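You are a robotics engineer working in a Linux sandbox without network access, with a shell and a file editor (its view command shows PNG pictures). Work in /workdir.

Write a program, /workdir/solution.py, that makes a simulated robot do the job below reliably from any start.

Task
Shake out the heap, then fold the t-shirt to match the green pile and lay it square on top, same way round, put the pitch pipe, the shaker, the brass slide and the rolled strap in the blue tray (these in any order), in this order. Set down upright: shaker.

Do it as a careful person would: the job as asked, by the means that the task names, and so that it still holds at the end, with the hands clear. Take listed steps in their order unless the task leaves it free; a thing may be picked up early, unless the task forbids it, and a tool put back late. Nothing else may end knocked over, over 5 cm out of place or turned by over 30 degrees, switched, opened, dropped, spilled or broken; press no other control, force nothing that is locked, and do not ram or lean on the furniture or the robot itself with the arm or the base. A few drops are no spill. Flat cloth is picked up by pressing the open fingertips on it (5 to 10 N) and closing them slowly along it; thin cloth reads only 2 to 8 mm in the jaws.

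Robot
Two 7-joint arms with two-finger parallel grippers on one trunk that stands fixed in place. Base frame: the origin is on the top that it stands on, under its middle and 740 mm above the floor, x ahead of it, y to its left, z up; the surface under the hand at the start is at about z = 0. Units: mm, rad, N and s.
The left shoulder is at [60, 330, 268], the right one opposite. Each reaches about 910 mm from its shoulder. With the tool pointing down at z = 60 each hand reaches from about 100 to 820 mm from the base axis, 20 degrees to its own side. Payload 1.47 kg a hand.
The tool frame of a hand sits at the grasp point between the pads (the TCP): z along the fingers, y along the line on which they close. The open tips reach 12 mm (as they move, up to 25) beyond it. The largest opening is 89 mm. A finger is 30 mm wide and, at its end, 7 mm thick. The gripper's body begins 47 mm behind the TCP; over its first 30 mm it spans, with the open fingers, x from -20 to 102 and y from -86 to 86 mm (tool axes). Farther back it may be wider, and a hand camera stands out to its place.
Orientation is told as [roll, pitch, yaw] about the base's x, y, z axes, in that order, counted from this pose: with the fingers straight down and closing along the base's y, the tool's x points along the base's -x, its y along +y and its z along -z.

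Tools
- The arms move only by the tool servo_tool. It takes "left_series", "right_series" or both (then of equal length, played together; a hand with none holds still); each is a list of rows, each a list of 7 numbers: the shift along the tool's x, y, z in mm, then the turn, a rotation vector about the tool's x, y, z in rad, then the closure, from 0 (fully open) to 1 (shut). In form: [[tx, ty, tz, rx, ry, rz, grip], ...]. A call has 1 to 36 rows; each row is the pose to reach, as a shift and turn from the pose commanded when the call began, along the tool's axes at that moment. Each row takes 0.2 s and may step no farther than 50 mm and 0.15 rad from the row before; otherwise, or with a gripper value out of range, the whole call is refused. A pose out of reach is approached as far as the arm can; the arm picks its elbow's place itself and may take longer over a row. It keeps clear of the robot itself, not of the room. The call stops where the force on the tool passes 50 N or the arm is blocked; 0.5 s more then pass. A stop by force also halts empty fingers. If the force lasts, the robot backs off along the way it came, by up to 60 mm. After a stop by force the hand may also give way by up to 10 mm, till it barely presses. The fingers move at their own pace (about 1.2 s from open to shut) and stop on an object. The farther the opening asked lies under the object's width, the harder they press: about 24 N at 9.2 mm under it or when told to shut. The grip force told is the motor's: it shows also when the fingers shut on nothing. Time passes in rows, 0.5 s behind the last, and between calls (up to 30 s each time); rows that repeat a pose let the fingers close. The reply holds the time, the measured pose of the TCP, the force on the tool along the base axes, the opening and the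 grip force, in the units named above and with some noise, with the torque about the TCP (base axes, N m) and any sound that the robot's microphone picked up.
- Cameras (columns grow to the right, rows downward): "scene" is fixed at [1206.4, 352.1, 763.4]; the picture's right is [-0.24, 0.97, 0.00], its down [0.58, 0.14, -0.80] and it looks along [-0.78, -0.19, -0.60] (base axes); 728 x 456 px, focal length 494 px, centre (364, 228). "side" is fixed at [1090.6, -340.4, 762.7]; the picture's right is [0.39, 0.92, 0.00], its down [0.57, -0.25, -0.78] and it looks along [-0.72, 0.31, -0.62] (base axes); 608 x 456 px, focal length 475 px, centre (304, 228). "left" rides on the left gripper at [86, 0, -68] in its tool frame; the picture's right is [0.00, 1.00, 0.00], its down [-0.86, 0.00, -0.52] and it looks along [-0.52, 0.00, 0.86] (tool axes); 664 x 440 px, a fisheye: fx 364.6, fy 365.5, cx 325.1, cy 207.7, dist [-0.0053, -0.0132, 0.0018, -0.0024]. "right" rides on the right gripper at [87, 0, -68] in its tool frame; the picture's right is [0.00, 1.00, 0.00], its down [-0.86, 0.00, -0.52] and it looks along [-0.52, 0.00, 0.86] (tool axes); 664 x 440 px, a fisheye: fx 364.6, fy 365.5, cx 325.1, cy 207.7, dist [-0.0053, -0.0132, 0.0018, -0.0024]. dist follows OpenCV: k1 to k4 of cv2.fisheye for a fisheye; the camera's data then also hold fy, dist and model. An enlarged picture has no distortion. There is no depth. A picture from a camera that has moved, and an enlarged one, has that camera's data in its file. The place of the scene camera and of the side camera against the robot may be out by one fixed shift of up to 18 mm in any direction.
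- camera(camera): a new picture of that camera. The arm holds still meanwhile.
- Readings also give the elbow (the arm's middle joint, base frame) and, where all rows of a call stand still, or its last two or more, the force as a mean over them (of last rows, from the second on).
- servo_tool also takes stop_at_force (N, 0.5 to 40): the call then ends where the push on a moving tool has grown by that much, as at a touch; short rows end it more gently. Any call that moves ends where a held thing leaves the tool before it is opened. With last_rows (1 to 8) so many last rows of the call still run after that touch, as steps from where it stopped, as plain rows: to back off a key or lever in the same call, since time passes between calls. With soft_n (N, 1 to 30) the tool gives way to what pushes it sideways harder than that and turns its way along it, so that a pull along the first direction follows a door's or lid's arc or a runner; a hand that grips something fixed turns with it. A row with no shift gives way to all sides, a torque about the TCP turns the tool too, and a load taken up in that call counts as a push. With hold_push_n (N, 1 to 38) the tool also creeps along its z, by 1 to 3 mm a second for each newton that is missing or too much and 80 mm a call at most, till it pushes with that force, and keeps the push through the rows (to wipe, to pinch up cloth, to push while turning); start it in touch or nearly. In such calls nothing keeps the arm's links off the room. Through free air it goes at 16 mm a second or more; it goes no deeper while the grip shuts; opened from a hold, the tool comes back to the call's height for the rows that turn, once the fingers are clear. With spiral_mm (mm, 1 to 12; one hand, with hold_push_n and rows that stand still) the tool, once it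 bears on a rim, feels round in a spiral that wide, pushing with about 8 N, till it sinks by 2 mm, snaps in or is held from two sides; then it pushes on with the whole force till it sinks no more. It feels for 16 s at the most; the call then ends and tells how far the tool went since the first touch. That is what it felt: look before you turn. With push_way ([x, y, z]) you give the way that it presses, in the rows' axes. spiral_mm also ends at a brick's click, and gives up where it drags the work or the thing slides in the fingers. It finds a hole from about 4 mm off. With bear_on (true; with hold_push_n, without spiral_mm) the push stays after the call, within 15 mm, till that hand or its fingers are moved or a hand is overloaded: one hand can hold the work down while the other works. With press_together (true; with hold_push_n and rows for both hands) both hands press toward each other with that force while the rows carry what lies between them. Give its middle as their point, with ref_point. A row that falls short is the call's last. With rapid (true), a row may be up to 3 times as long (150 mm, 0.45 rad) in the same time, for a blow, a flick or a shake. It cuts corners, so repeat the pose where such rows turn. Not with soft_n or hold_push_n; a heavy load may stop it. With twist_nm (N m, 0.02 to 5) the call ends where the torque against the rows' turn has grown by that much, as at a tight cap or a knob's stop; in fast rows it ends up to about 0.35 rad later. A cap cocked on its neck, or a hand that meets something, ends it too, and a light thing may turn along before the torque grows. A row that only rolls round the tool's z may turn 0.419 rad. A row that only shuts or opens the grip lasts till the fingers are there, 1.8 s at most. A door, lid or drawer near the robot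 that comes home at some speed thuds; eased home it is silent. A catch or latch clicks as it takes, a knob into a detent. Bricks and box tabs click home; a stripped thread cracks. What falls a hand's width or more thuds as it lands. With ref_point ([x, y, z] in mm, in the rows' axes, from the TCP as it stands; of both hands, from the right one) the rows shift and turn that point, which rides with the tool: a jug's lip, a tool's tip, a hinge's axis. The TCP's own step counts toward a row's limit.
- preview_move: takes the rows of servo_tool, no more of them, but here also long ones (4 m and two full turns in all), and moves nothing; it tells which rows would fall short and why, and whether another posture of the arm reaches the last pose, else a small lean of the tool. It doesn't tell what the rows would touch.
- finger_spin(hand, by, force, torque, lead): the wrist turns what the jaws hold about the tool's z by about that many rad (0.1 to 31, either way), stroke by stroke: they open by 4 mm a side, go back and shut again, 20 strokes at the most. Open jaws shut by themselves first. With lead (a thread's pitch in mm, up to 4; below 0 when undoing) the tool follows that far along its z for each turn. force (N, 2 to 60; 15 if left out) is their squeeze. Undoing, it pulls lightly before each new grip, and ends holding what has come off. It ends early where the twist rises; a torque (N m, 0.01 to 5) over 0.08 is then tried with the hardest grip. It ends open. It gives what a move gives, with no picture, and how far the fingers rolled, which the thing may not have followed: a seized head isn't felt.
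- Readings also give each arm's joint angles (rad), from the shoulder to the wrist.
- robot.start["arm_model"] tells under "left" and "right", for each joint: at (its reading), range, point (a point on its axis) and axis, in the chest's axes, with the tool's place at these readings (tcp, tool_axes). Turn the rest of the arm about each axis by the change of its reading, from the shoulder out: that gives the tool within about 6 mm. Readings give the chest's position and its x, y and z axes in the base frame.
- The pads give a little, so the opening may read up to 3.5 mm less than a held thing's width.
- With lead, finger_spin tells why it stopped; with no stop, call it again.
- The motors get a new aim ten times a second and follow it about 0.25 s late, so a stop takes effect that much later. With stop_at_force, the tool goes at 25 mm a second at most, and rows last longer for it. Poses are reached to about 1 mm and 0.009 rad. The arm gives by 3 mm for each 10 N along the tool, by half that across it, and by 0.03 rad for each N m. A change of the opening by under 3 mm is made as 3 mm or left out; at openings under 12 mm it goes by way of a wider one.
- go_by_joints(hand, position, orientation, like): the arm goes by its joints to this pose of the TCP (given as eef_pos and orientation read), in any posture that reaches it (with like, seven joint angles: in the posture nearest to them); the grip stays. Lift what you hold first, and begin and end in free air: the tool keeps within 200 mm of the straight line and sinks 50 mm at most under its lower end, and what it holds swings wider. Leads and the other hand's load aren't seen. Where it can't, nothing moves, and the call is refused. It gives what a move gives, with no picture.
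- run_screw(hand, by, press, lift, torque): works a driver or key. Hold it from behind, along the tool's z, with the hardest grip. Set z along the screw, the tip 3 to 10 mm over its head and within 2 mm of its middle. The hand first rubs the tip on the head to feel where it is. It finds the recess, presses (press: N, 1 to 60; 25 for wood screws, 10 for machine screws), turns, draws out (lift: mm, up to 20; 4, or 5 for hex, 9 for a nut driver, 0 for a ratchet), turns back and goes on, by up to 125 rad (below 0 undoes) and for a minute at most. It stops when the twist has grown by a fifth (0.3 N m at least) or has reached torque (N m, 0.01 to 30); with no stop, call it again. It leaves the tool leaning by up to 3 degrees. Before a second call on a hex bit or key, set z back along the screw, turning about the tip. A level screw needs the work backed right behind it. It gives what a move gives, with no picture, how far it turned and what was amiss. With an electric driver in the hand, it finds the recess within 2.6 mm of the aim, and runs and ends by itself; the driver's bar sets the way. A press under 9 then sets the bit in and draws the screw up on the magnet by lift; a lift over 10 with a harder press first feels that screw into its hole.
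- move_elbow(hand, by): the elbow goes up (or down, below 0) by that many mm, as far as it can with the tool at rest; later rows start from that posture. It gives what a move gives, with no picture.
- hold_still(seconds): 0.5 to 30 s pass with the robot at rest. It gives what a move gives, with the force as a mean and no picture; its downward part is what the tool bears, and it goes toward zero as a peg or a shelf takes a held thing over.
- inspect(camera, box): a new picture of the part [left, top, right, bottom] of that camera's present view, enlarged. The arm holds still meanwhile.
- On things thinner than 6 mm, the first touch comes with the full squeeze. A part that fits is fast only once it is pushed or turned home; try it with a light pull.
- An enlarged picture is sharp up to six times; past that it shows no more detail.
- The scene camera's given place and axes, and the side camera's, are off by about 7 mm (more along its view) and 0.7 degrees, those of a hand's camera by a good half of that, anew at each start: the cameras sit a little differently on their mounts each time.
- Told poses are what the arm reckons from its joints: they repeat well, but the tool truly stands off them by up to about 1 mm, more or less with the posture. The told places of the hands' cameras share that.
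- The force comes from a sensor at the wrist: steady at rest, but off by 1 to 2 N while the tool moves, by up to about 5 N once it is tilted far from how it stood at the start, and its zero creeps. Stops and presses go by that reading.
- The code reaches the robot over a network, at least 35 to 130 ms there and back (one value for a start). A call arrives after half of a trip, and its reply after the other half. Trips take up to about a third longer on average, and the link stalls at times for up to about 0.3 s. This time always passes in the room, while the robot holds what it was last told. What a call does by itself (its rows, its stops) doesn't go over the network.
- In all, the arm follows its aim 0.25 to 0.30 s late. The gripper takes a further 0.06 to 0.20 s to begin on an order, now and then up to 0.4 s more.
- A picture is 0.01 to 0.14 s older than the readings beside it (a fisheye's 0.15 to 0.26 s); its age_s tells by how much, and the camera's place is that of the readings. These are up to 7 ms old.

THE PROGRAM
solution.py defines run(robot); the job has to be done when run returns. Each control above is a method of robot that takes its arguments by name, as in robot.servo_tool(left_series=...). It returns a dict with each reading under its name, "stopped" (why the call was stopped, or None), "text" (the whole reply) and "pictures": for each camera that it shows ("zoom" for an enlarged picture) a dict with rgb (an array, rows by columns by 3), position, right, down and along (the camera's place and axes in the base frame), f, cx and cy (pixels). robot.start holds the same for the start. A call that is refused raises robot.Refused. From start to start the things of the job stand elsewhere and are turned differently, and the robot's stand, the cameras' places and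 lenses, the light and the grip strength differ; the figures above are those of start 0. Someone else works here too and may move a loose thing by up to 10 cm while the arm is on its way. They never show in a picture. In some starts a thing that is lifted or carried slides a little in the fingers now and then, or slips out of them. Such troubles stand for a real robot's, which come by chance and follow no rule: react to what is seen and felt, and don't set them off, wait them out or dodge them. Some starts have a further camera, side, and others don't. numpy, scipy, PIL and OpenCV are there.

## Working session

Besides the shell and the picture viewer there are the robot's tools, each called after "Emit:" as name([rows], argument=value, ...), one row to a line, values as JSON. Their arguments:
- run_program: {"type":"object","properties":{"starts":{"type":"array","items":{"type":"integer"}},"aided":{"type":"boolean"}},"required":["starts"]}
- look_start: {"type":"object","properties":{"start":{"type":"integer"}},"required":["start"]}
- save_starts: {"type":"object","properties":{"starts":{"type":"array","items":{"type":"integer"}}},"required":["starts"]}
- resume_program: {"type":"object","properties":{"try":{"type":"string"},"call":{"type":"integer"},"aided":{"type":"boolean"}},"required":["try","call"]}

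Start 0 reads:
t: 0.0
left_eef_pos: [68.3, 730.2, 344.8]
left_orientation: [0.0, 0.0, 0.0]
left_force: [0.0, -0.1, -0.2]
left_ft_torque: [0.01, 0.0, 0.0]
left_width: 88.9
left_gripper_force: 0.0
left_joint angles: [-1.517, -0.264, -0.03, 1.979, -0.007, 1.426, 1.599]
left_elbow: [57.1, 304.0, 565.2]
right_eef_pos: [493.1, 24.1, 286.1]
right_orientation: [0.002, 0.0, -0.002]
right_force: [0.2, 0.3, 0.1]
right_ft_torque: [-0.05, 0.03, 0.0]
right_width: 88.9
right_gripper_force: 0.1
right_joint angles: [0.464, 0.291, 0.265, 1.517, -0.077, 1.344, -2.403]
right_elbow: [172.0, -258.0, 534.1]
chest position: [-0.1, -0.1, 268.0]
chest axes: [[1.0, -0.0004, 0.0], [0.0004, 1.0, 0.0], [0.0, 0.0, 1.0]]
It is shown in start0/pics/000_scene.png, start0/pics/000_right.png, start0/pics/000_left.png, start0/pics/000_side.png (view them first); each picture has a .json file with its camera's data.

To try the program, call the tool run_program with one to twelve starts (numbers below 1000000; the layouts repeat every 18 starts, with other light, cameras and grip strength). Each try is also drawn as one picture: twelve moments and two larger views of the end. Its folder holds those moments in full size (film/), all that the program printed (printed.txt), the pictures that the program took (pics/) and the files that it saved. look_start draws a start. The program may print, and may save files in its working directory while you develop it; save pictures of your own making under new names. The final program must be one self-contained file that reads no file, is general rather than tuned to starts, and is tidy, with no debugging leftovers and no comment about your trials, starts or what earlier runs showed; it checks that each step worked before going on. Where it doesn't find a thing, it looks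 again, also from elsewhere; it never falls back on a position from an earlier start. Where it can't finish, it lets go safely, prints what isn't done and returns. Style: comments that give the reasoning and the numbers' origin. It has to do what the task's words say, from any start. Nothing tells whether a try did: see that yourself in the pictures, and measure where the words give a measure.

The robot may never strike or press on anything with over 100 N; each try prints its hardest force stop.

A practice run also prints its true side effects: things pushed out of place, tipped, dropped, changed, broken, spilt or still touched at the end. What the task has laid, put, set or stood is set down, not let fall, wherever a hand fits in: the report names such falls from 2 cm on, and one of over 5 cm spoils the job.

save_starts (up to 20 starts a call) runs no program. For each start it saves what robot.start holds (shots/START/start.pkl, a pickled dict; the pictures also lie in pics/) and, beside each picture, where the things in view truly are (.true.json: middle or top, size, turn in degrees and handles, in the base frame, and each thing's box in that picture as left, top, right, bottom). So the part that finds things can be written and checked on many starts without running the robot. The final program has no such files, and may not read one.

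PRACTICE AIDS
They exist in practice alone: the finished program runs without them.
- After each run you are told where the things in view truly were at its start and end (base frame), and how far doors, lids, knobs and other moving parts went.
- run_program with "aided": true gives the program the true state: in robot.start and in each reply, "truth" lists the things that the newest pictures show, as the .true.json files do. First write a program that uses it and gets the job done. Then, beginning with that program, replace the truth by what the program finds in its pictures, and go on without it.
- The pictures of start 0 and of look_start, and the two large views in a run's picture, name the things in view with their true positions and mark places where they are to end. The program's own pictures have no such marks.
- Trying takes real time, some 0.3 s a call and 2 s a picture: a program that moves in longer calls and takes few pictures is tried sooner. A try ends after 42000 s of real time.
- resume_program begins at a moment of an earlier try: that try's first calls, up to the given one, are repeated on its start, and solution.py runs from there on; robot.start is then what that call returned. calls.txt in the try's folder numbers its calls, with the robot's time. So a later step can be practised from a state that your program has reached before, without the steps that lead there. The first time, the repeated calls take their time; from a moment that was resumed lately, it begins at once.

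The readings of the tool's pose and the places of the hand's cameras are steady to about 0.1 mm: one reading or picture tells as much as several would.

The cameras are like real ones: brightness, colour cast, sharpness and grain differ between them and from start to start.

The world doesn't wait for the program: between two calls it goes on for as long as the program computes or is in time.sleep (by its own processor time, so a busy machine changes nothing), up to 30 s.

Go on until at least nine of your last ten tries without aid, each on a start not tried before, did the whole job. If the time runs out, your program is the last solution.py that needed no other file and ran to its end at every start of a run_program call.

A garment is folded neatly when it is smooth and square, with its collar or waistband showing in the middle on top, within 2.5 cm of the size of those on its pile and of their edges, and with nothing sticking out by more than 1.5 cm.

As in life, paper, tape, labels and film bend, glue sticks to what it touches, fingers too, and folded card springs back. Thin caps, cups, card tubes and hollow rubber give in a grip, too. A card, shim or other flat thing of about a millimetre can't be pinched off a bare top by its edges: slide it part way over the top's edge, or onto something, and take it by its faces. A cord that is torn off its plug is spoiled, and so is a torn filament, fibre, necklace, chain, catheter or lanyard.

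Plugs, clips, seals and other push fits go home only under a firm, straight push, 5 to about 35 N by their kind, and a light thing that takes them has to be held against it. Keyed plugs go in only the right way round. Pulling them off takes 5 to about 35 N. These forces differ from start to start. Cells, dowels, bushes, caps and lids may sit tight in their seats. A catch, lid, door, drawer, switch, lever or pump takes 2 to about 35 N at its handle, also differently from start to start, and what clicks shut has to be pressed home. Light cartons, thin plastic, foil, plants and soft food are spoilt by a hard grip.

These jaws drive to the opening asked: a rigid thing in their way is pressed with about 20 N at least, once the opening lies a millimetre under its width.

```bash
cd /workdir; ls -laR . | head -50; cat start0/pics/*.json | head -150; nproc; free -g; python3 -V
```

```text
.:
total 16
drwxr-xr-x  4 agent agent 4096 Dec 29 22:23 .
drwxr-xr-x 22 root  root  4096 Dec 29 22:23 ..
drwxr-xr-x  2 agent agent 4096 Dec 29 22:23 pics
drwxr-xr-x  3 agent agent 4096 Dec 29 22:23 start0

./pics:
total 8
drwxr-xr-x 2 agent agent 4096 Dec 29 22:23 .
drwxr-xr-x 4 agent agent 4096 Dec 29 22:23 ..

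./start0:
total 12
drwxr-xr-x 3 agent agent 4096 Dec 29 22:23 .
drwxr-xr-x 4 agent agent 4096 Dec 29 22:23 ..
drwxr-xr-x 2 agent agent 4096 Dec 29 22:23 pics

./start0/pics:
total 1752
drwxr-xr-x 2 agent agent   4096 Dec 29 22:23 .
drwxr-xr-x 3 agent agent   4096 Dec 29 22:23 ..
-rw-r--r-- 1 agent agent    270 Jan  1  1970 000_left.json
-rw-r--r-- 1 agent agent 370717 Jan  1  1970 000_left.png
-rw-r--r-- 1 agent agent    268 Jan  1  1970 000_right.json
-rw-r--r-- 1 agent agent 367648 Jan  1  1970 000_right.png
-rw-r--r-- 1 agent agent    196 Jan  1  1970 000_scene.json
-rw-r--r-- 1 agent agent 549114 Jan  1  1970 000_scene.png
-rw-r--r-- 1 agent agent    196 Jan  1  1970 000_side.json
-rw-r--r-- 1 agent agent 472417 Jan  1  1970 000_side.png
{"position": [-17.8, 730.9, 412.7], "right": [-0.0007, 1.0, 0.0004], "down": [0.8565, 0.0004, 0.5161], "along": [0.5161, 0.0007, -0.8565], "f": 364.6, "cx": 325.1, "cy": 207.7, "fy": 365.5, "dist": [-0.0053, -0.0132, 0.0018, -0.0024], "model": "fisheye", "age_s": 0.192}{"position": [406.5, 23.9, 354.9], "right": [0.001, 1.0, 0.0023], "down": [0.8563, -0.0021, 0.5163], "along": [0.5163, 0.0014, -0.8563], "f": 364.6, "cx": 325.1, "cy": 207.7, "fy": 365.5, "dist": [-0.0053, -0.0132, 0.0018, -0.0024], "model": "fisheye", "age_s": 0.223}{"position": [1206.4, 352.1, 763.4], "right": [-0.2413, 0.9704, 0.0], "down": [0.5782, 0.1438, -0.8031], "along": [-0.7794, -0.1938, -0.5958], "f": 494.2, "cx": 364.0, "cy": 228.0, "age_s": 0.095}{"position": [1090.6, -340.4, 762.7], "right": [0.3946, 0.9189, 0.0], "down": [0.5711, -0.2452, -0.7834], "along": [-0.7198, 0.3091, -0.6215], "f": 475.3, "cx": 304.0, "cy": 228.0, "age_s": 0.059}2
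               total        used        free      shared  buff/cache   available
Mem:               3           0           3           0           0           3
Swap:              0           0           0
Python 3.13.15
```

View /workdir/start0/pics/000_scene.png

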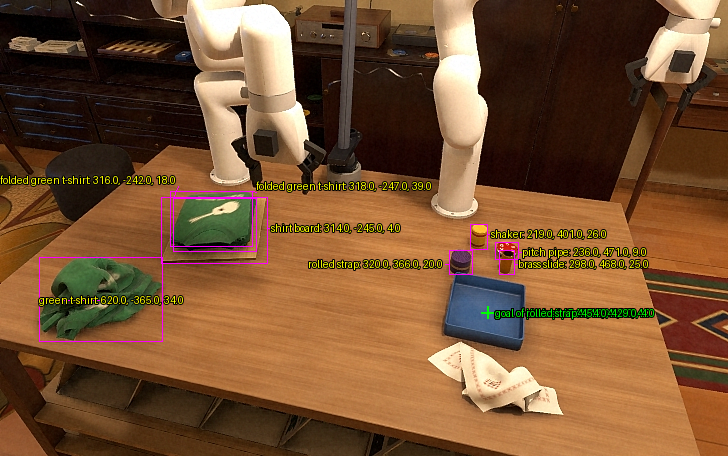

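View /workdir/start0/pics/000_right.png

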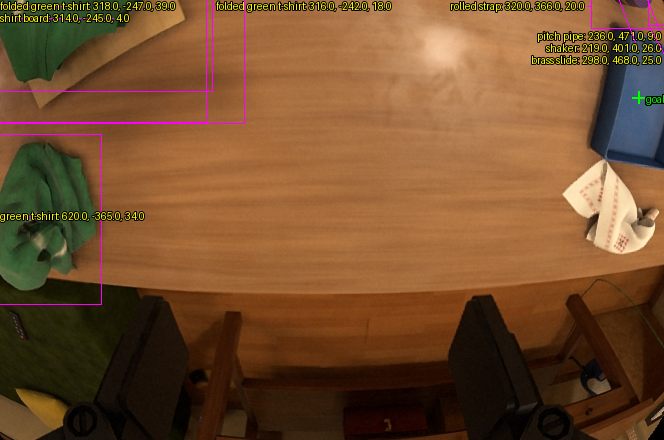

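View /workdir/start0/pics/000_left.png

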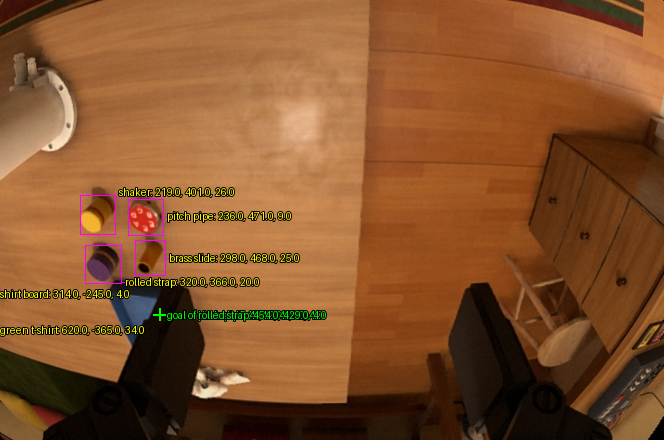

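View /workdir/start0/pics/000_side.png

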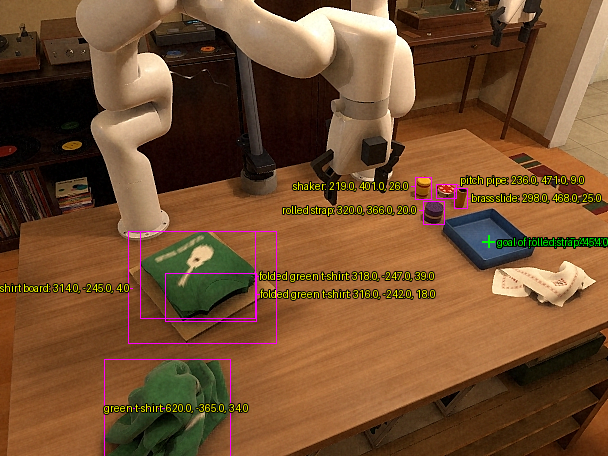

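Emit:
save_starts(starts=[0,1,2,3,4,5,6,7,8,9,10,11,12,13,14,15,16,17])

```text
shots/0: start.pkl, pics/000_scene.true.json, pics/000_right.true.json, pics/000_left.true.json, pics/000_side.true.json
shots/1: start.pkl, pics/000_scene.true.json, pics/000_right.true.json, pics/000_left.true.json, pics/000_side.true.json
shots/2: start.pkl, pics/000_scene.true.json, pics/000_right.true.json, pics/000_left.true.json, pics/000_side.true.json
shots/3: start.pkl, pics/000_scene.true.json, pics/000_right.true.json, pics/000_left.true.json, pics/000_side.true.json
shots/4: start.pkl, pics/000_scene.true.json, pics/000_right.true.json, pics/000_left.true.json, pics/000_side.true.json
shots/5: start.pkl, pics/000_scene.true.json, pics/000_right.true.json, pics/000_left.true.json, pics/000_side.true.json
shots/6: start.pkl, pics/000_scene.true.json, pics/000_right.true.json, pics/000_left.true.json, pics/000_side.true.json
shots/7: start.pkl, pics/000_scene.true.json, pics/000_right.true.json, pics/000_left.true.json, pics/000_side.true.json
shots/8: start.pkl, pics/000_scene.true.json, pics/000_right.true.json, pics/000_left.true.json, pics/000_side.true.json
shots/9: start.pkl, pics/000_scene.true.json, pics/000_right.true.json, pics/000_left.true.json, pics/000_side.true.json
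shots/10: start.pkl, pics/000_scene.true.json, pics/000_right.true.json, pics/000_left.true.json, pics/000_side.true.json
shots/11: start.pkl, pics/000_scene.true.json, pics/000_right.true.json, pics/000_left.true.json, pics/000_side.true.json
shots/12: start.pkl, pics/000_scene.true.json, pics/000_right.true.json, pics/000_left.true.json, pics/000_side.true.json
shots/13: start.pkl, pics/000_scene.true.json, pics/000_right.true.json, pics/000_left.true.json, pics/000_side.true.json
shots/14: start.pkl, pics/000_scene.true.json, pics/000_right.true.json, pics/000_left.true.json, pics/000_side.true.json
shots/15: start.pkl, pics/000_scene.true.json, pics/000_right.true.json, pics/000_left.true.json, pics/000_side.true.json
shots/16: start.pkl, pics/000_scene.true.json, pics/000_right.true.json, pics/000_left.true.json, pics/000_side.true.json
shots/17: start.pkl, pics/000_scene.true.json, pics/000_right.true.json, pics/000_left.true.json, pics/000_side.true.json
```

```bash
cd /workdir; ls -R shots/0; cat shots/0/pics/000_scene.true.json; echo; python3 -c "
import pickle,pprint
s=pickle.load(open('shots/0/start.pkl','rb'))
for k,v in s.items():
    if k=='pictures':
        for c,p in v.items(): print(c,{a:(b.shape if a=='rgb' else b) for a,b in p.items()})
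    else: print(k, ':', v)
"; pip list 2>/dev/null
```

```text
shots/0:
pics
start.pkl

shots/0/pics:
000_left.json
000_left.png
000_left.true.json
000_right.json
000_right.png
000_right.true.json
000_scene.json
000_scene.png
000_scene.true.json
000_side.json
000_side.png
000_side.true.json
{"time_s": 0.0, "things": [{"name": "green t-shirt", "centre": [620.0, -365.0, 34.0], "corners": [[614.0, -474.0, 9.0], [723.0, -385.0, 2.0], [541.0, -265.0, 5.0], [512.0, -349.0, 13.0]], "top_z": 120.0, "own_corners": [[551.0, -367.0, 2.0], [607.0, -366.0, 1.0], [652.0, -457.0, 1.0], [558.0, -285.0, 5.0]], "lies_open": 0.21, "neck": [712.0, -367.0, 2.0], "box": [39, 257, 162, 341]}, {"name": "pitch pipe", "centre": [236.0, 471.0, 9.0], "size": [52.0, 52.0, 17.0], "yaw": -90.0, "tilt": 0, "foot_top_z": [0.0, 17.0], "box": [495, 242, 518, 259]}, {"name": "lesson box", "top": [454.0, 429.0, 4.0], "size": [144.0, 154.0], "yaw": -92.0}, {"name": "shaker", "centre": [219.0, 401.0, 26.0], "size": [36.0, 36.0, 52.0], "yaw": -100.0, "tilt": 0, "foot_top_z": [0.0, 52.0], "box": [470, 224, 487, 249]}, {"name": "brass slide", "centre": [298.0, 468.0, 25.0], "size": [25.0, 24.0, 50.0], "yaw": -85.0, "tilt": 0, "foot_top_z": [0.0, 50.0], "box": [499, 250, 514, 274]}, {"name": "rolled strap", "centre": [320.0, 366.0, 20.0], "size": [46.0, 46.0, 40.0], "yaw": -90.0, "tilt": 0, "foot_top_z": [0.0, 40.0], "box": [449, 250, 472, 274]}, {"name": "folded green t-shirt", "centre": [318.0, -247.0, 39.0], "size": [189.0, 229.0, 21.0], "yaw": -71.0, "tilt": 0, "foot_top_z": [29.0, 50.0], "box": [170, 191, 252, 246]}, {"name": "folded green t-shirt", "centre": [316.0, -242.0, 18.0], "size": [189.0, 229.0, 21.0], "yaw": -74.0, "tilt": 0, "foot_top_z": [6.0, 30.0], "box": [173, 198, 256, 251]}, {"name": "shirt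 board", "centre": [314.0, -245.0, 4.0], "size": [220.0, 260.0, 8.0], "yaw": -73.0, "tilt": 0, "foot_top_z": [0.0, 8.0], "box": [161, 197, 267, 263]}]}
stopped : None
text : t: 0.0
left_eef_pos: [68.3, 730.2, 344.8]
left_orientation: [0.0, 0.0, 0.0]
left_force: [0.0, -0.1, -0.2]
left_ft_torque: [0.01, 0.0, 0.0]
left_width: 88.9
left_gripper_force: 0.0
left_joint angles: [-1.517, -0.264, -0.03, 1.979, -0.007, 1.426, 1.599]
left_elbow: [57.1, 304.0, 565.2]
right_eef_pos: [493.1, 24.1, 286.1]
right_orientation: [0.002, 0.0, -0.002]
right_force: [0.2, 0.3, 0.1]
right_ft_torque: [-0.05, 0.03, 0.0]
right_width: 88.9
right_gripper_force: 0.1
right_joint angles: [0.464, 0.291, 0.265, 1.517, -0.077, 1.344, -2.403]
right_elbow: [172.0, -258.0, 534.1]
chest position: [-0.1, -0.1, 268.0]
chest axes: [[1.0, -0.0004, 0.0], [0.0004, 1.0, 0.0], [0.0, 0.0, 1.0]]
t : 0.0
left_eef_pos : [68.3, 730.2, 344.8]
left_orientation : [0.0, 0.0, 0.0]
left_force : [0.0, -0.1, -0.2]
left_ft_torque : [0.01, 0.0, 0.0]
left_width : 88.9
left_gripper_force : 0.0
left_joint angles : [-1.517, -0.264, -0.03, 1.979, -0.007, 1.426, 1.599]
left_elbow : [57.1, 304.0, 565.2]
right_eef_pos : [493.1, 24.1, 286.1]
right_orientation : [0.002, 0.0, -0.002]
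right_force : [0.2, 0.3, 0.1]
right_ft_torque : [-0.05, 0.03, 0.0]
right_width : 88.9
right_gripper_force : 0.1
right_joint angles : [0.464, 0.291, 0.265, 1.517, -0.077, 1.344, -2.403]
right_elbow : [172.0, -258.0, 534.1]
chest position : [-0.1, -0.1, 268.0]
chest axes : [[1.0, -0.0004, 0.0], [0.0004, 1.0, 0.0], [0.0, 0.0, 1.0]]
scene {'position': array([1206.4,  352.1,  763.4]), 'right': array([-0.2413,  0.9704,  0.    ]), 'down': array([ 0.5782,  0.1438, -0.8031]), 'along': array([-0.7794, -0.1938, -0.5958]), 'f': 494.2, 'cx': 364.0, 'cy': 228.0, 'age_s': 0.095, 'rgb': (456, 728, 3)}
right {'position': array([406.5,  23.9, 354.9]), 'right': array([0.001 , 1.    , 0.0023]), 'down': array([ 0.8563, -0.0021,  0.5163]), 'along': array([ 0.5163,  0.0014, -0.8563]), 'f': 364.6, 'cx': 325.1, 'cy': 207.7, 'fy': 365.5, 'dist': array([-0.0053, -0.0132,  0.0018, -0.0024]), 'model': 'fisheye', 'age_s': 0.223, 'rgb': (440, 664, 3)}
left {'position': array([-17.8, 730.9, 412.7]), 'right': array([-7.e-04,  1.e+00,  4.e-04]), 'down': array([8.565e-01, 4.000e-04, 5.161e-01]), 'along': array([ 5.161e-01,  7.000e-04, -8.565e-01]), 'f': 364.6, 'cx': 325.1, 'cy': 207.7, 'fy': 365.5, 'dist': array([-0.0053, -0.0132,  0.0018, -0.0024]), 'model': 'fisheye', 'age_s': 0.192, 'rgb': (440, 664, 3)}
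side {'position': array([1090.6, -340.4,  762.7]), 'right': array([0.3946, 0.9189, 0.    ]), 'down': array([ 0.5711, -0.2452, -0.7834]), 'along': array([-0.7198,  0.3091, -0.6215]), 'f': 475.3, 'cx': 304.0, 'cy': 228.0, 'age_s': 0.059, 'rgb': (456, 608, 3)}
arm_model : {'left': {'at': [-1.51617, -0.26372, -0.02932, 1.97938, -0.0075, 1.42593, 1.59855], 'range': [[-3.05433, 3.05433], [-2.02458, 2.05949], [-3.05433, 3.05433], [-0.05236, 3.15905], [-3.05433, 3.05433], [-1.65806, 3.10669], [-3.05433, 3.05433]], 'point': [[60.0, 330.0, 0.0], [60.0, 330.0, 0.0], [55.8, 253.7, 282.9], [57.1, 304.4, 296.6], [66.0, 654.4, 323.8], [66.0, 654.4, 323.8], [68.1, 730.3, 226.8]], 'axis': [[0.0, 0.0, -1.0], [-0.9985, 0.0545, 0.0], [0.0142, 0.2603, -0.9654], [-0.9996, 0.0262, -0.0077], [-0.027, -0.9891, 0.1445], [-0.9996, 0.0273, -0.0002], [-0.0002, 0.0002, 1.0]], 'slides': [False, False, False, False, False, False, False], 'tcp': [68.1, 730.3, 77.0], 'tool_axes': [[-1.0, -0.0005, -0.0002], [-0.0005, 1.0, -0.0002], [0.0002, -0.0002, -1.0]]}, 'right': {'at': [0.46373, 0.29095, 0.26581, 1.51599, -0.07679, 1.34355, -2.40402], 'range': [[-3.05433, 3.05433], [-2.02458, 2.05949], [-3.05433, 3.05433], [-0.05236, 3.15905], [-3.05433, 3.05433], [-1.65806, 3.10669], [-3.05433, 3.05433]], 'point': [[60.0, -330.0, 0.0], [60.0, -330.0, 0.0], [135.2, -292.4, 280.7], [172.4, -258.4, 266.2], [436.5, -27.0, 264.9], [436.5, -27.0, 264.9], [492.9, 24.2, 168.0]], 'axis': [[0.0, 0.0, 1.0], [-0.4474, 0.8944, 0.0], [0.2565, 0.1283, 0.958], [-0.6568, 0.7503, 0.0754], [0.7221, 0.6546, -0.2238], [-0.6715, 0.741, 0.0006], [0.0007, 0.0015, -1.0]], 'slides': [False, False, False, False, False, False, False], 'tcp': [493.0, 24.4, 18.2], 'tool_axes': [[-1.0, 0.0014, -0.0007], [0.0014, 1.0, 0.0015], [0.0007, 0.0015, -1.0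]]}}
```

```bash
cd /workdir; python3 -c "
import numpy, scipy, cv2, PIL; print(numpy.__version__, scipy.__version__, cv2.__version__, PIL.__version__)
try:
    import matplotlib; print('mpl')
except Exception as e: print(e)
"; which gcc g++ cc clang; mkdir -p viz; python3 -c "
import pickle,json,numpy as np,cv2
ims=[]
for i in range(18):
    s=pickle.load(open(f'shots/{i}/start.pkl','rb'))
    p=s['pictures']
    print(i,list(p), p['scene']['position'], p['scene']['rgb'].shape, p['scene']['f'], s['left_eef_pos'], s['right_eef_pos'], s['chest position'])
    im=cv2.resize(p['scene']['rgb'][:,:,::-1],(728,456)).copy()
    cv2.putText(im,str(i),(5,30),0,1,(0,255,255),2)
    ims.append(im)
for k in range(3):
    cv2.imwrite(f'viz/m{k}.png',np.vstack([np.hstack(ims[k*6+2*j:k*6+2*j+2]) for j in range(3)]))
"
```

```text
2.3.5 1.16.1 4.12.0 12.3.0
No module named 'matplotlib'
0 ['scene', 'right', 'left', 'side'] [1206.4  352.1  763.4] (456, 728, 3) 494.2 [68.3, 730.2, 344.8] [493.1, 24.1, 286.1] [-0.1, -0.1, 268.0]
1 ['scene', 'right', 'left', 'side'] [1163.7  445.4  698.3] (456, 728, 3) 465.9 [82.9, 729.6, 336.3] [387.8, 56.1, 283.7] [0.1, 0.1, 268.0]
2 ['scene', 'right', 'left', 'side'] [1064.4   56.   685.9] (456, 728, 3) 525.9 [446.9, 275.2, 276.2] [366.0, -140.6, 340.6] [-0.1, -0.2, 267.9]
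3 ['scene', 'right', 'left', 'side'] [ 997.9  352.  1004.2] (456, 728, 3) 504.0 [68.3, 730.6, 317.1] [459.0, 57.6, 275.5] [-0.0, -0.1, 268.0]
4 ['scene', 'right', 'left', 'side'] [1182.6   15.6  849.5] (456, 728, 3) 550.7 [68.9, 730.7, 372.8] [461.7, 29.9, 319.2] [-0.2, 0.0, 268.1]
5 ['scene', 'right', 'left', 'side'] [1050.6   48.1  858.3] (456, 728, 3) 554.1 [410.9, 429.2, 297.4] [390.1, 37.2, 346.5] [0.1, 0.1, 268.0]
6 ['scene', 'right', 'left', 'side'] [1093.8  -13.7  802.3] (456, 728, 3) 543.6 [403.4, 349.8, 267.9] [390.2, 39.9, 285.0] [0.0, -0.2, 268.0]
7 ['scene', 'right', 'left', 'side'] [1368.8 -160.2  940.2] (456, 728, 3) 626.4 [69.0, 730.6, 365.7] [456.0, 78.4, 267.4] [0.2, 0.1, 267.8]
8 ['scene', 'right', 'left', 'side'] [1199.2 -241.4 1257.4] (456, 728, 3) 615.2 [68.9, 730.0, 350.1] [389.7, 37.4, 307.2] [-0.0, 0.1, 267.9]
9 ['scene', 'right', 'left', 'side'] [1034.9 -243.3  792.5] (456, 728, 3) 511.0 [380.8, 263.4, 301.4] [379.1, -99.0, 295.5] [-0.1, -0.1, 268.0]
10 ['scene', 'right', 'left', 'side'] [1048.3 -394.4  720.7] (456, 728, 3) 489.4 [379.5, 265.5, 298.3] [373.0, -118.9, 347.9] [-0.1, 0.0, 267.9]
11 ['scene', 'right', 'left', 'side'] [1170.9 -108.4  669.4] (456, 728, 3) 539.8 [332.7, 206.0, 366.8] [388.2, -50.5, 312.0] [-0.0, 0.0, 268.1]
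12 ['scene', 'right', 'left', 'side'] [374.1 695.7 821.2] (456, 728, 3) 397.4 [354.2, 298.3, 348.6] [462.6, 3.8, 364.0] [0.1, 0.1, 268.1]
13 ['scene', 'right', 'left', 'side'] [912.1 -69.8 951.2] (456, 728, 3) 514.7 [418.7, 485.4, 282.0] [461.0, -36.1, 358.9] [-0.1, -0.0, 268.1]
14 ['scene', 'right', 'left', 'side'] [1240.9 -272.2 1104.2] (456, 728, 3) 626.4 [391.1, 401.7, 286.9] [462.2, 20.5, 284.2] [-0.1, 0.1, 268.0]
15 ['scene', 'right', 'left', 'side'] [ 911.1  229.8 1040.6] (456, 728, 3) 498.3 [68.6, 730.0, 334.6] [390.3, 31.6, 280.0] [-0.1, -0.0, 267.8]
16 ['scene', 'right', 'left', 'side'] [-145.5  317.5  960.1] (456, 728, 3) 443.1 [370.0, 129.6, 363.9] [424.7, -184.1, 307.4] [-0.0, 0.0, 268.1]
17 ['scene', 'right', 'left', 'side'] [1099.3  -78.7  897.7] (456, 728, 3) 552.0 [68.0, 730.8, 338.9] [462.1, 15.0, 326.3] [-0.0, -0.1, 268.1]which: no gcc in (/usr/local/sbin:/usr/local/bin:/usr/sbin:/usr/bin:/sbin:/bin)
which: no g++ in (/usr/local/sbin:/usr/local/bin:/usr/sbin:/usr/bin:/sbin:/bin)
which: no cc in (/usr/local/sbin:/usr/local/bin:/usr/sbin:/usr/bin:/sbin:/bin)
which: no clang in (/usr/local/sbin:/usr/local/bin:/usr/sbin:/usr/bin:/sbin:/bin)
```

View /workdir/viz/m0.png

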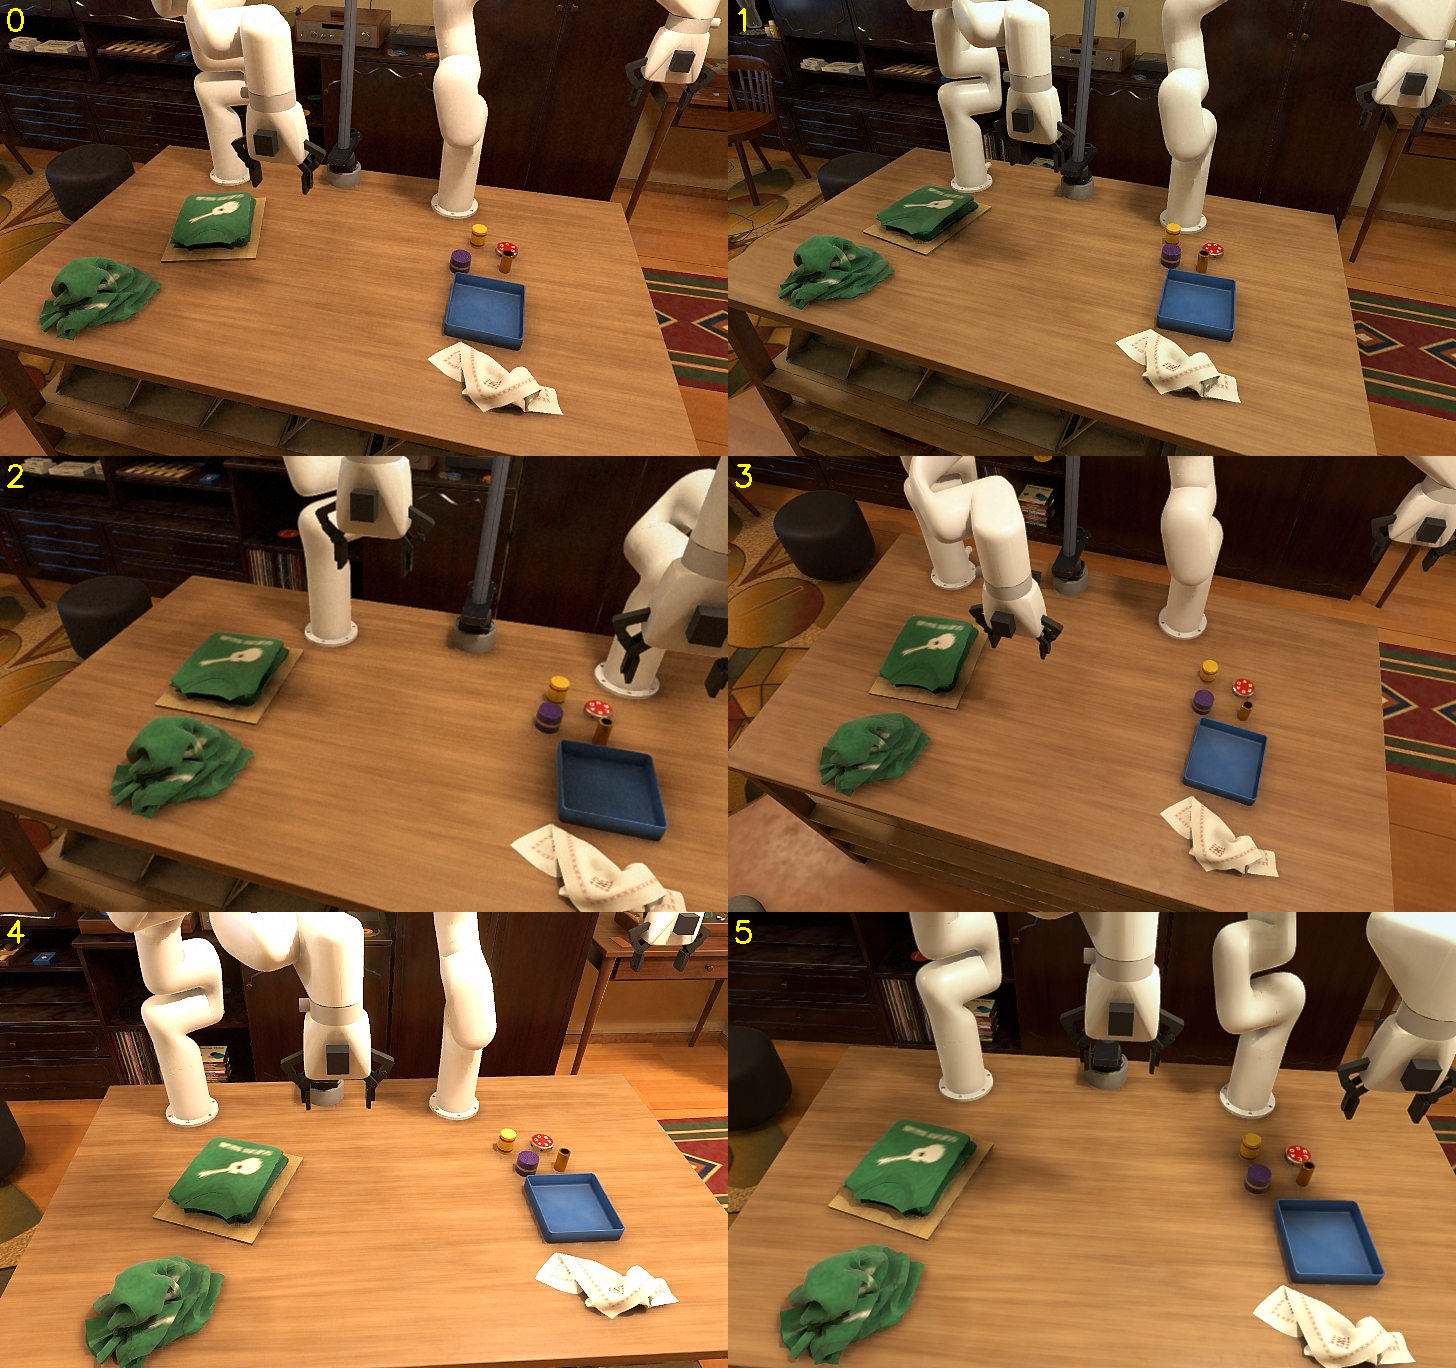

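View /workdir/viz/m1.png

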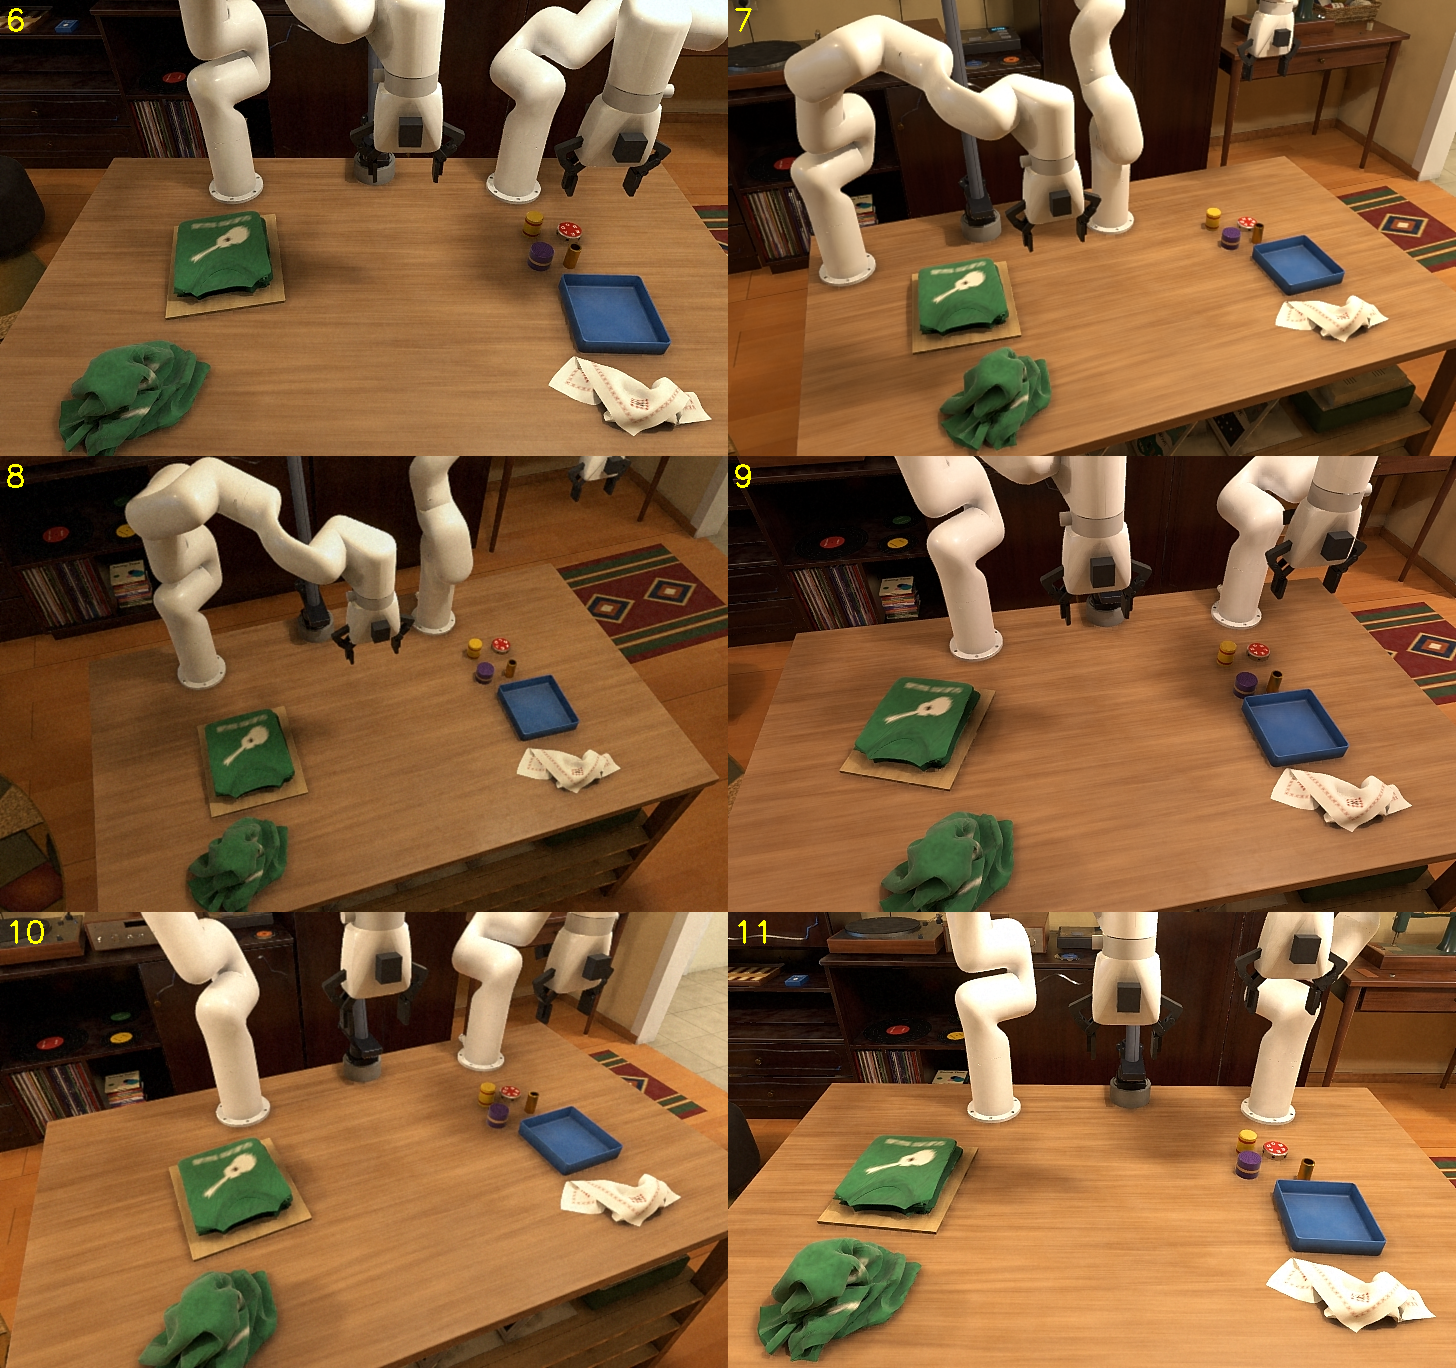

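View /workdir/viz/m2.png

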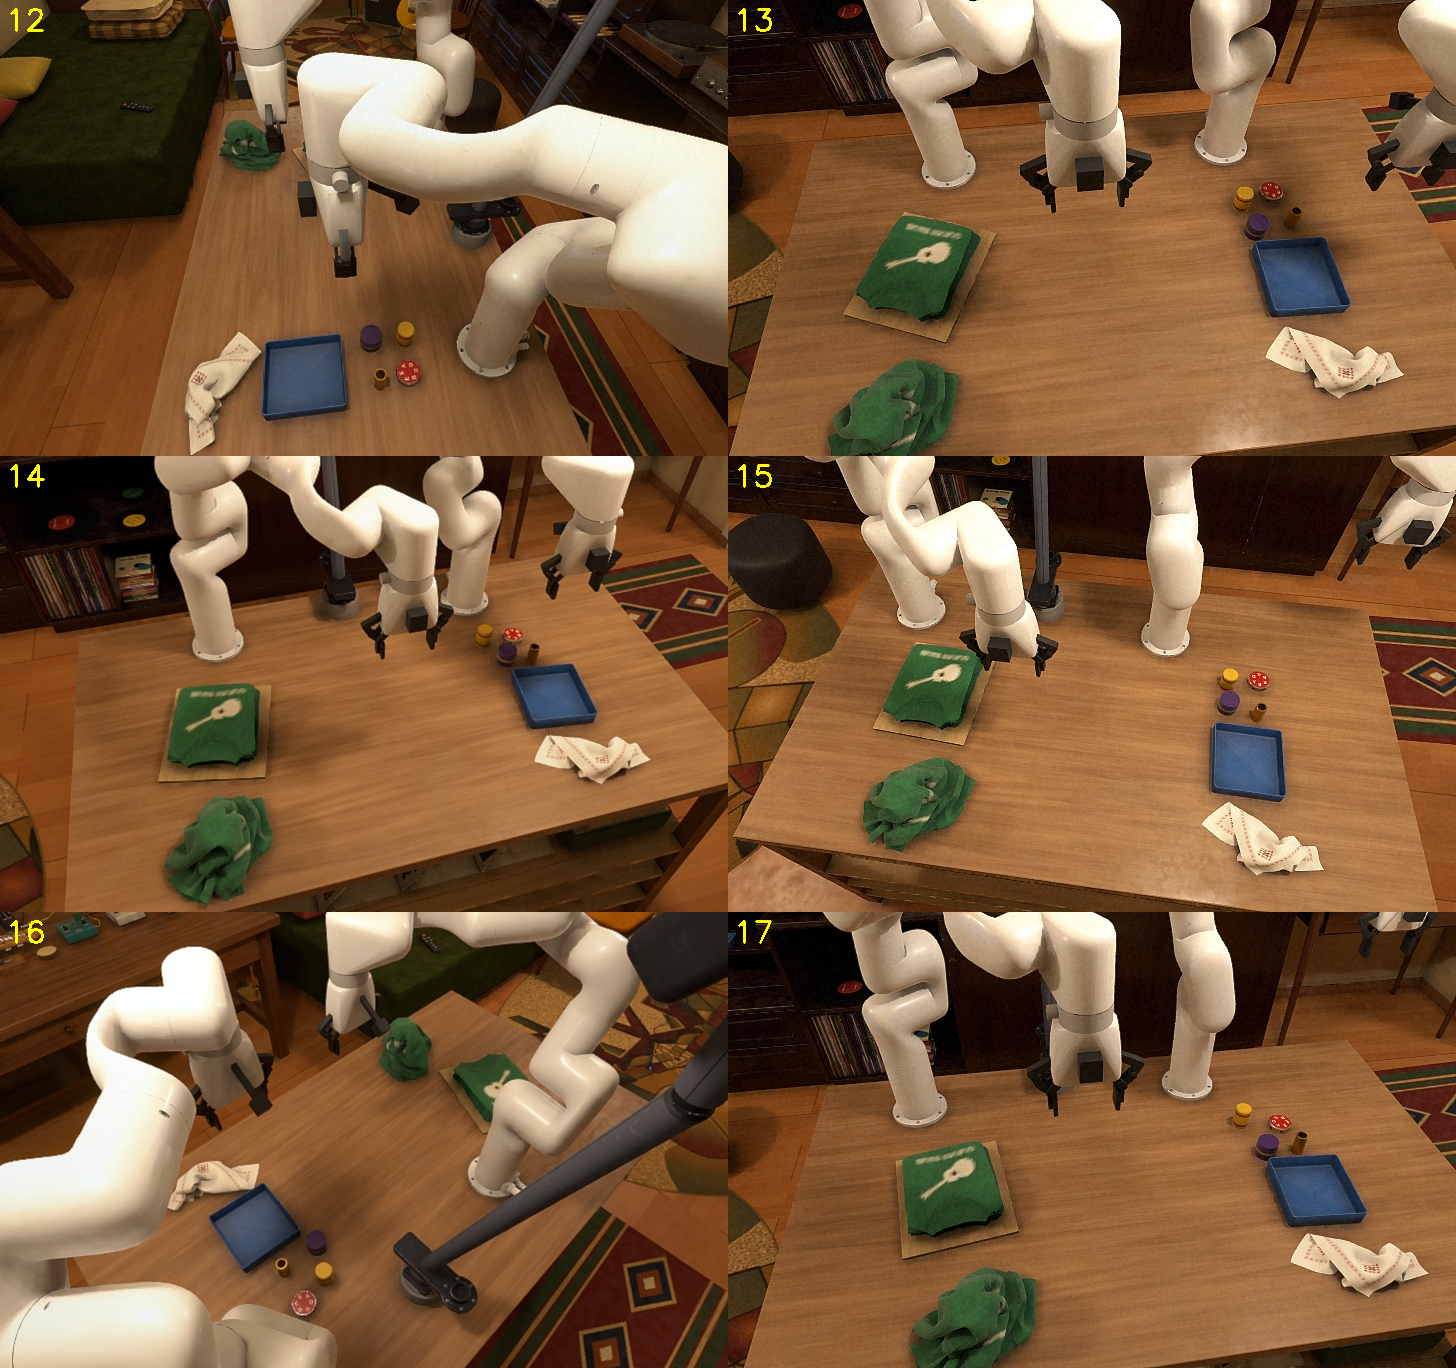

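```bash
cd /workdir; python3 -c "
import json,glob,numpy as np
for i in range(18):
    T={}
    for f in sorted(glob.glob(f'shots/{i}/pics/*.true.json')):
        for t in json.load(open(f))['things']:
            T[(t['name'],tuple(t.get('centre',t.get('top'))))]=t
    print('---',i)
    for k,t in T.items():
        if t['name']=='green t-shirt':
            print('  heap',t['centre'],t['own_corners'],t['neck'],t['top_z'],t['lies_open'])
    print('  ',[(t['name'][:6],t.get('centre',t.get('top')),t['yaw']) for t in T.values() if t['name']!='green t-shirt'])
"
```

```text
--- 0
  heap [620.0, -365.0, 34.0] [[551.0, -367.0, 2.0], [607.0, -366.0, 1.0], [652.0, -457.0, 1.0], [558.0, -285.0, 5.0]] [712.0, -367.0, 2.0] 120.0 0.21
   [('pitch ', [236.0, 471.0, 9.0], -90.0), ('lesson', [454.0, 429.0, 4.0], -92.0), ('shaker', [219.0, 401.0, 26.0], -100.0), ('brass ', [298.0, 468.0, 25.0], -85.0), ('rolled', [320.0, 366.0, 20.0], -90.0), ('folded', [318.0, -247.0, 39.0], -71.0), ('folded', [316.0, -242.0, 18.0], -74.0), ('shirt ', [314.0, -245.0, 4.0], -73.0)]
--- 1
  heap [577.0, -372.0, 34.0] [[508.0, -367.0, 2.0], [563.0, -372.0, 1.0], [598.0, -468.0, 1.0], [524.0, -286.0, 5.0]] [667.0, -385.0, 2.0] 120.0 0.21
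   [('pitch ', [184.0, 424.0, 9.0], -102.0), ('lesson', [398.0, 416.0, 4.0], -87.0), ('shaker', [175.0, 321.0, 26.0], -107.0), ('brass ', [259.0, 407.0, 25.0], -60.0), ('rolled', [256.0, 332.0, 20.0], -99.0)]
--- 2
  heap [562.0, -426.0, 34.0] [[493.0, -426.0, 2.0], [549.0, -427.0, 1.0], [590.0, -520.0, 1.0], [504.0, -344.0, 5.0]] [654.0, -432.0, 2.0] 120.0 0.21Traceback (most recent call last):
  File "<string>", line 12, in <module>
    print('  ',[(t['name'][:6],t.get('centre',t.get('top')),t['yaw']) for t in T.values() if t['name']!='green t-shirt'])
                                                            ~^^^^^^^
KeyError: 'yaw'
```

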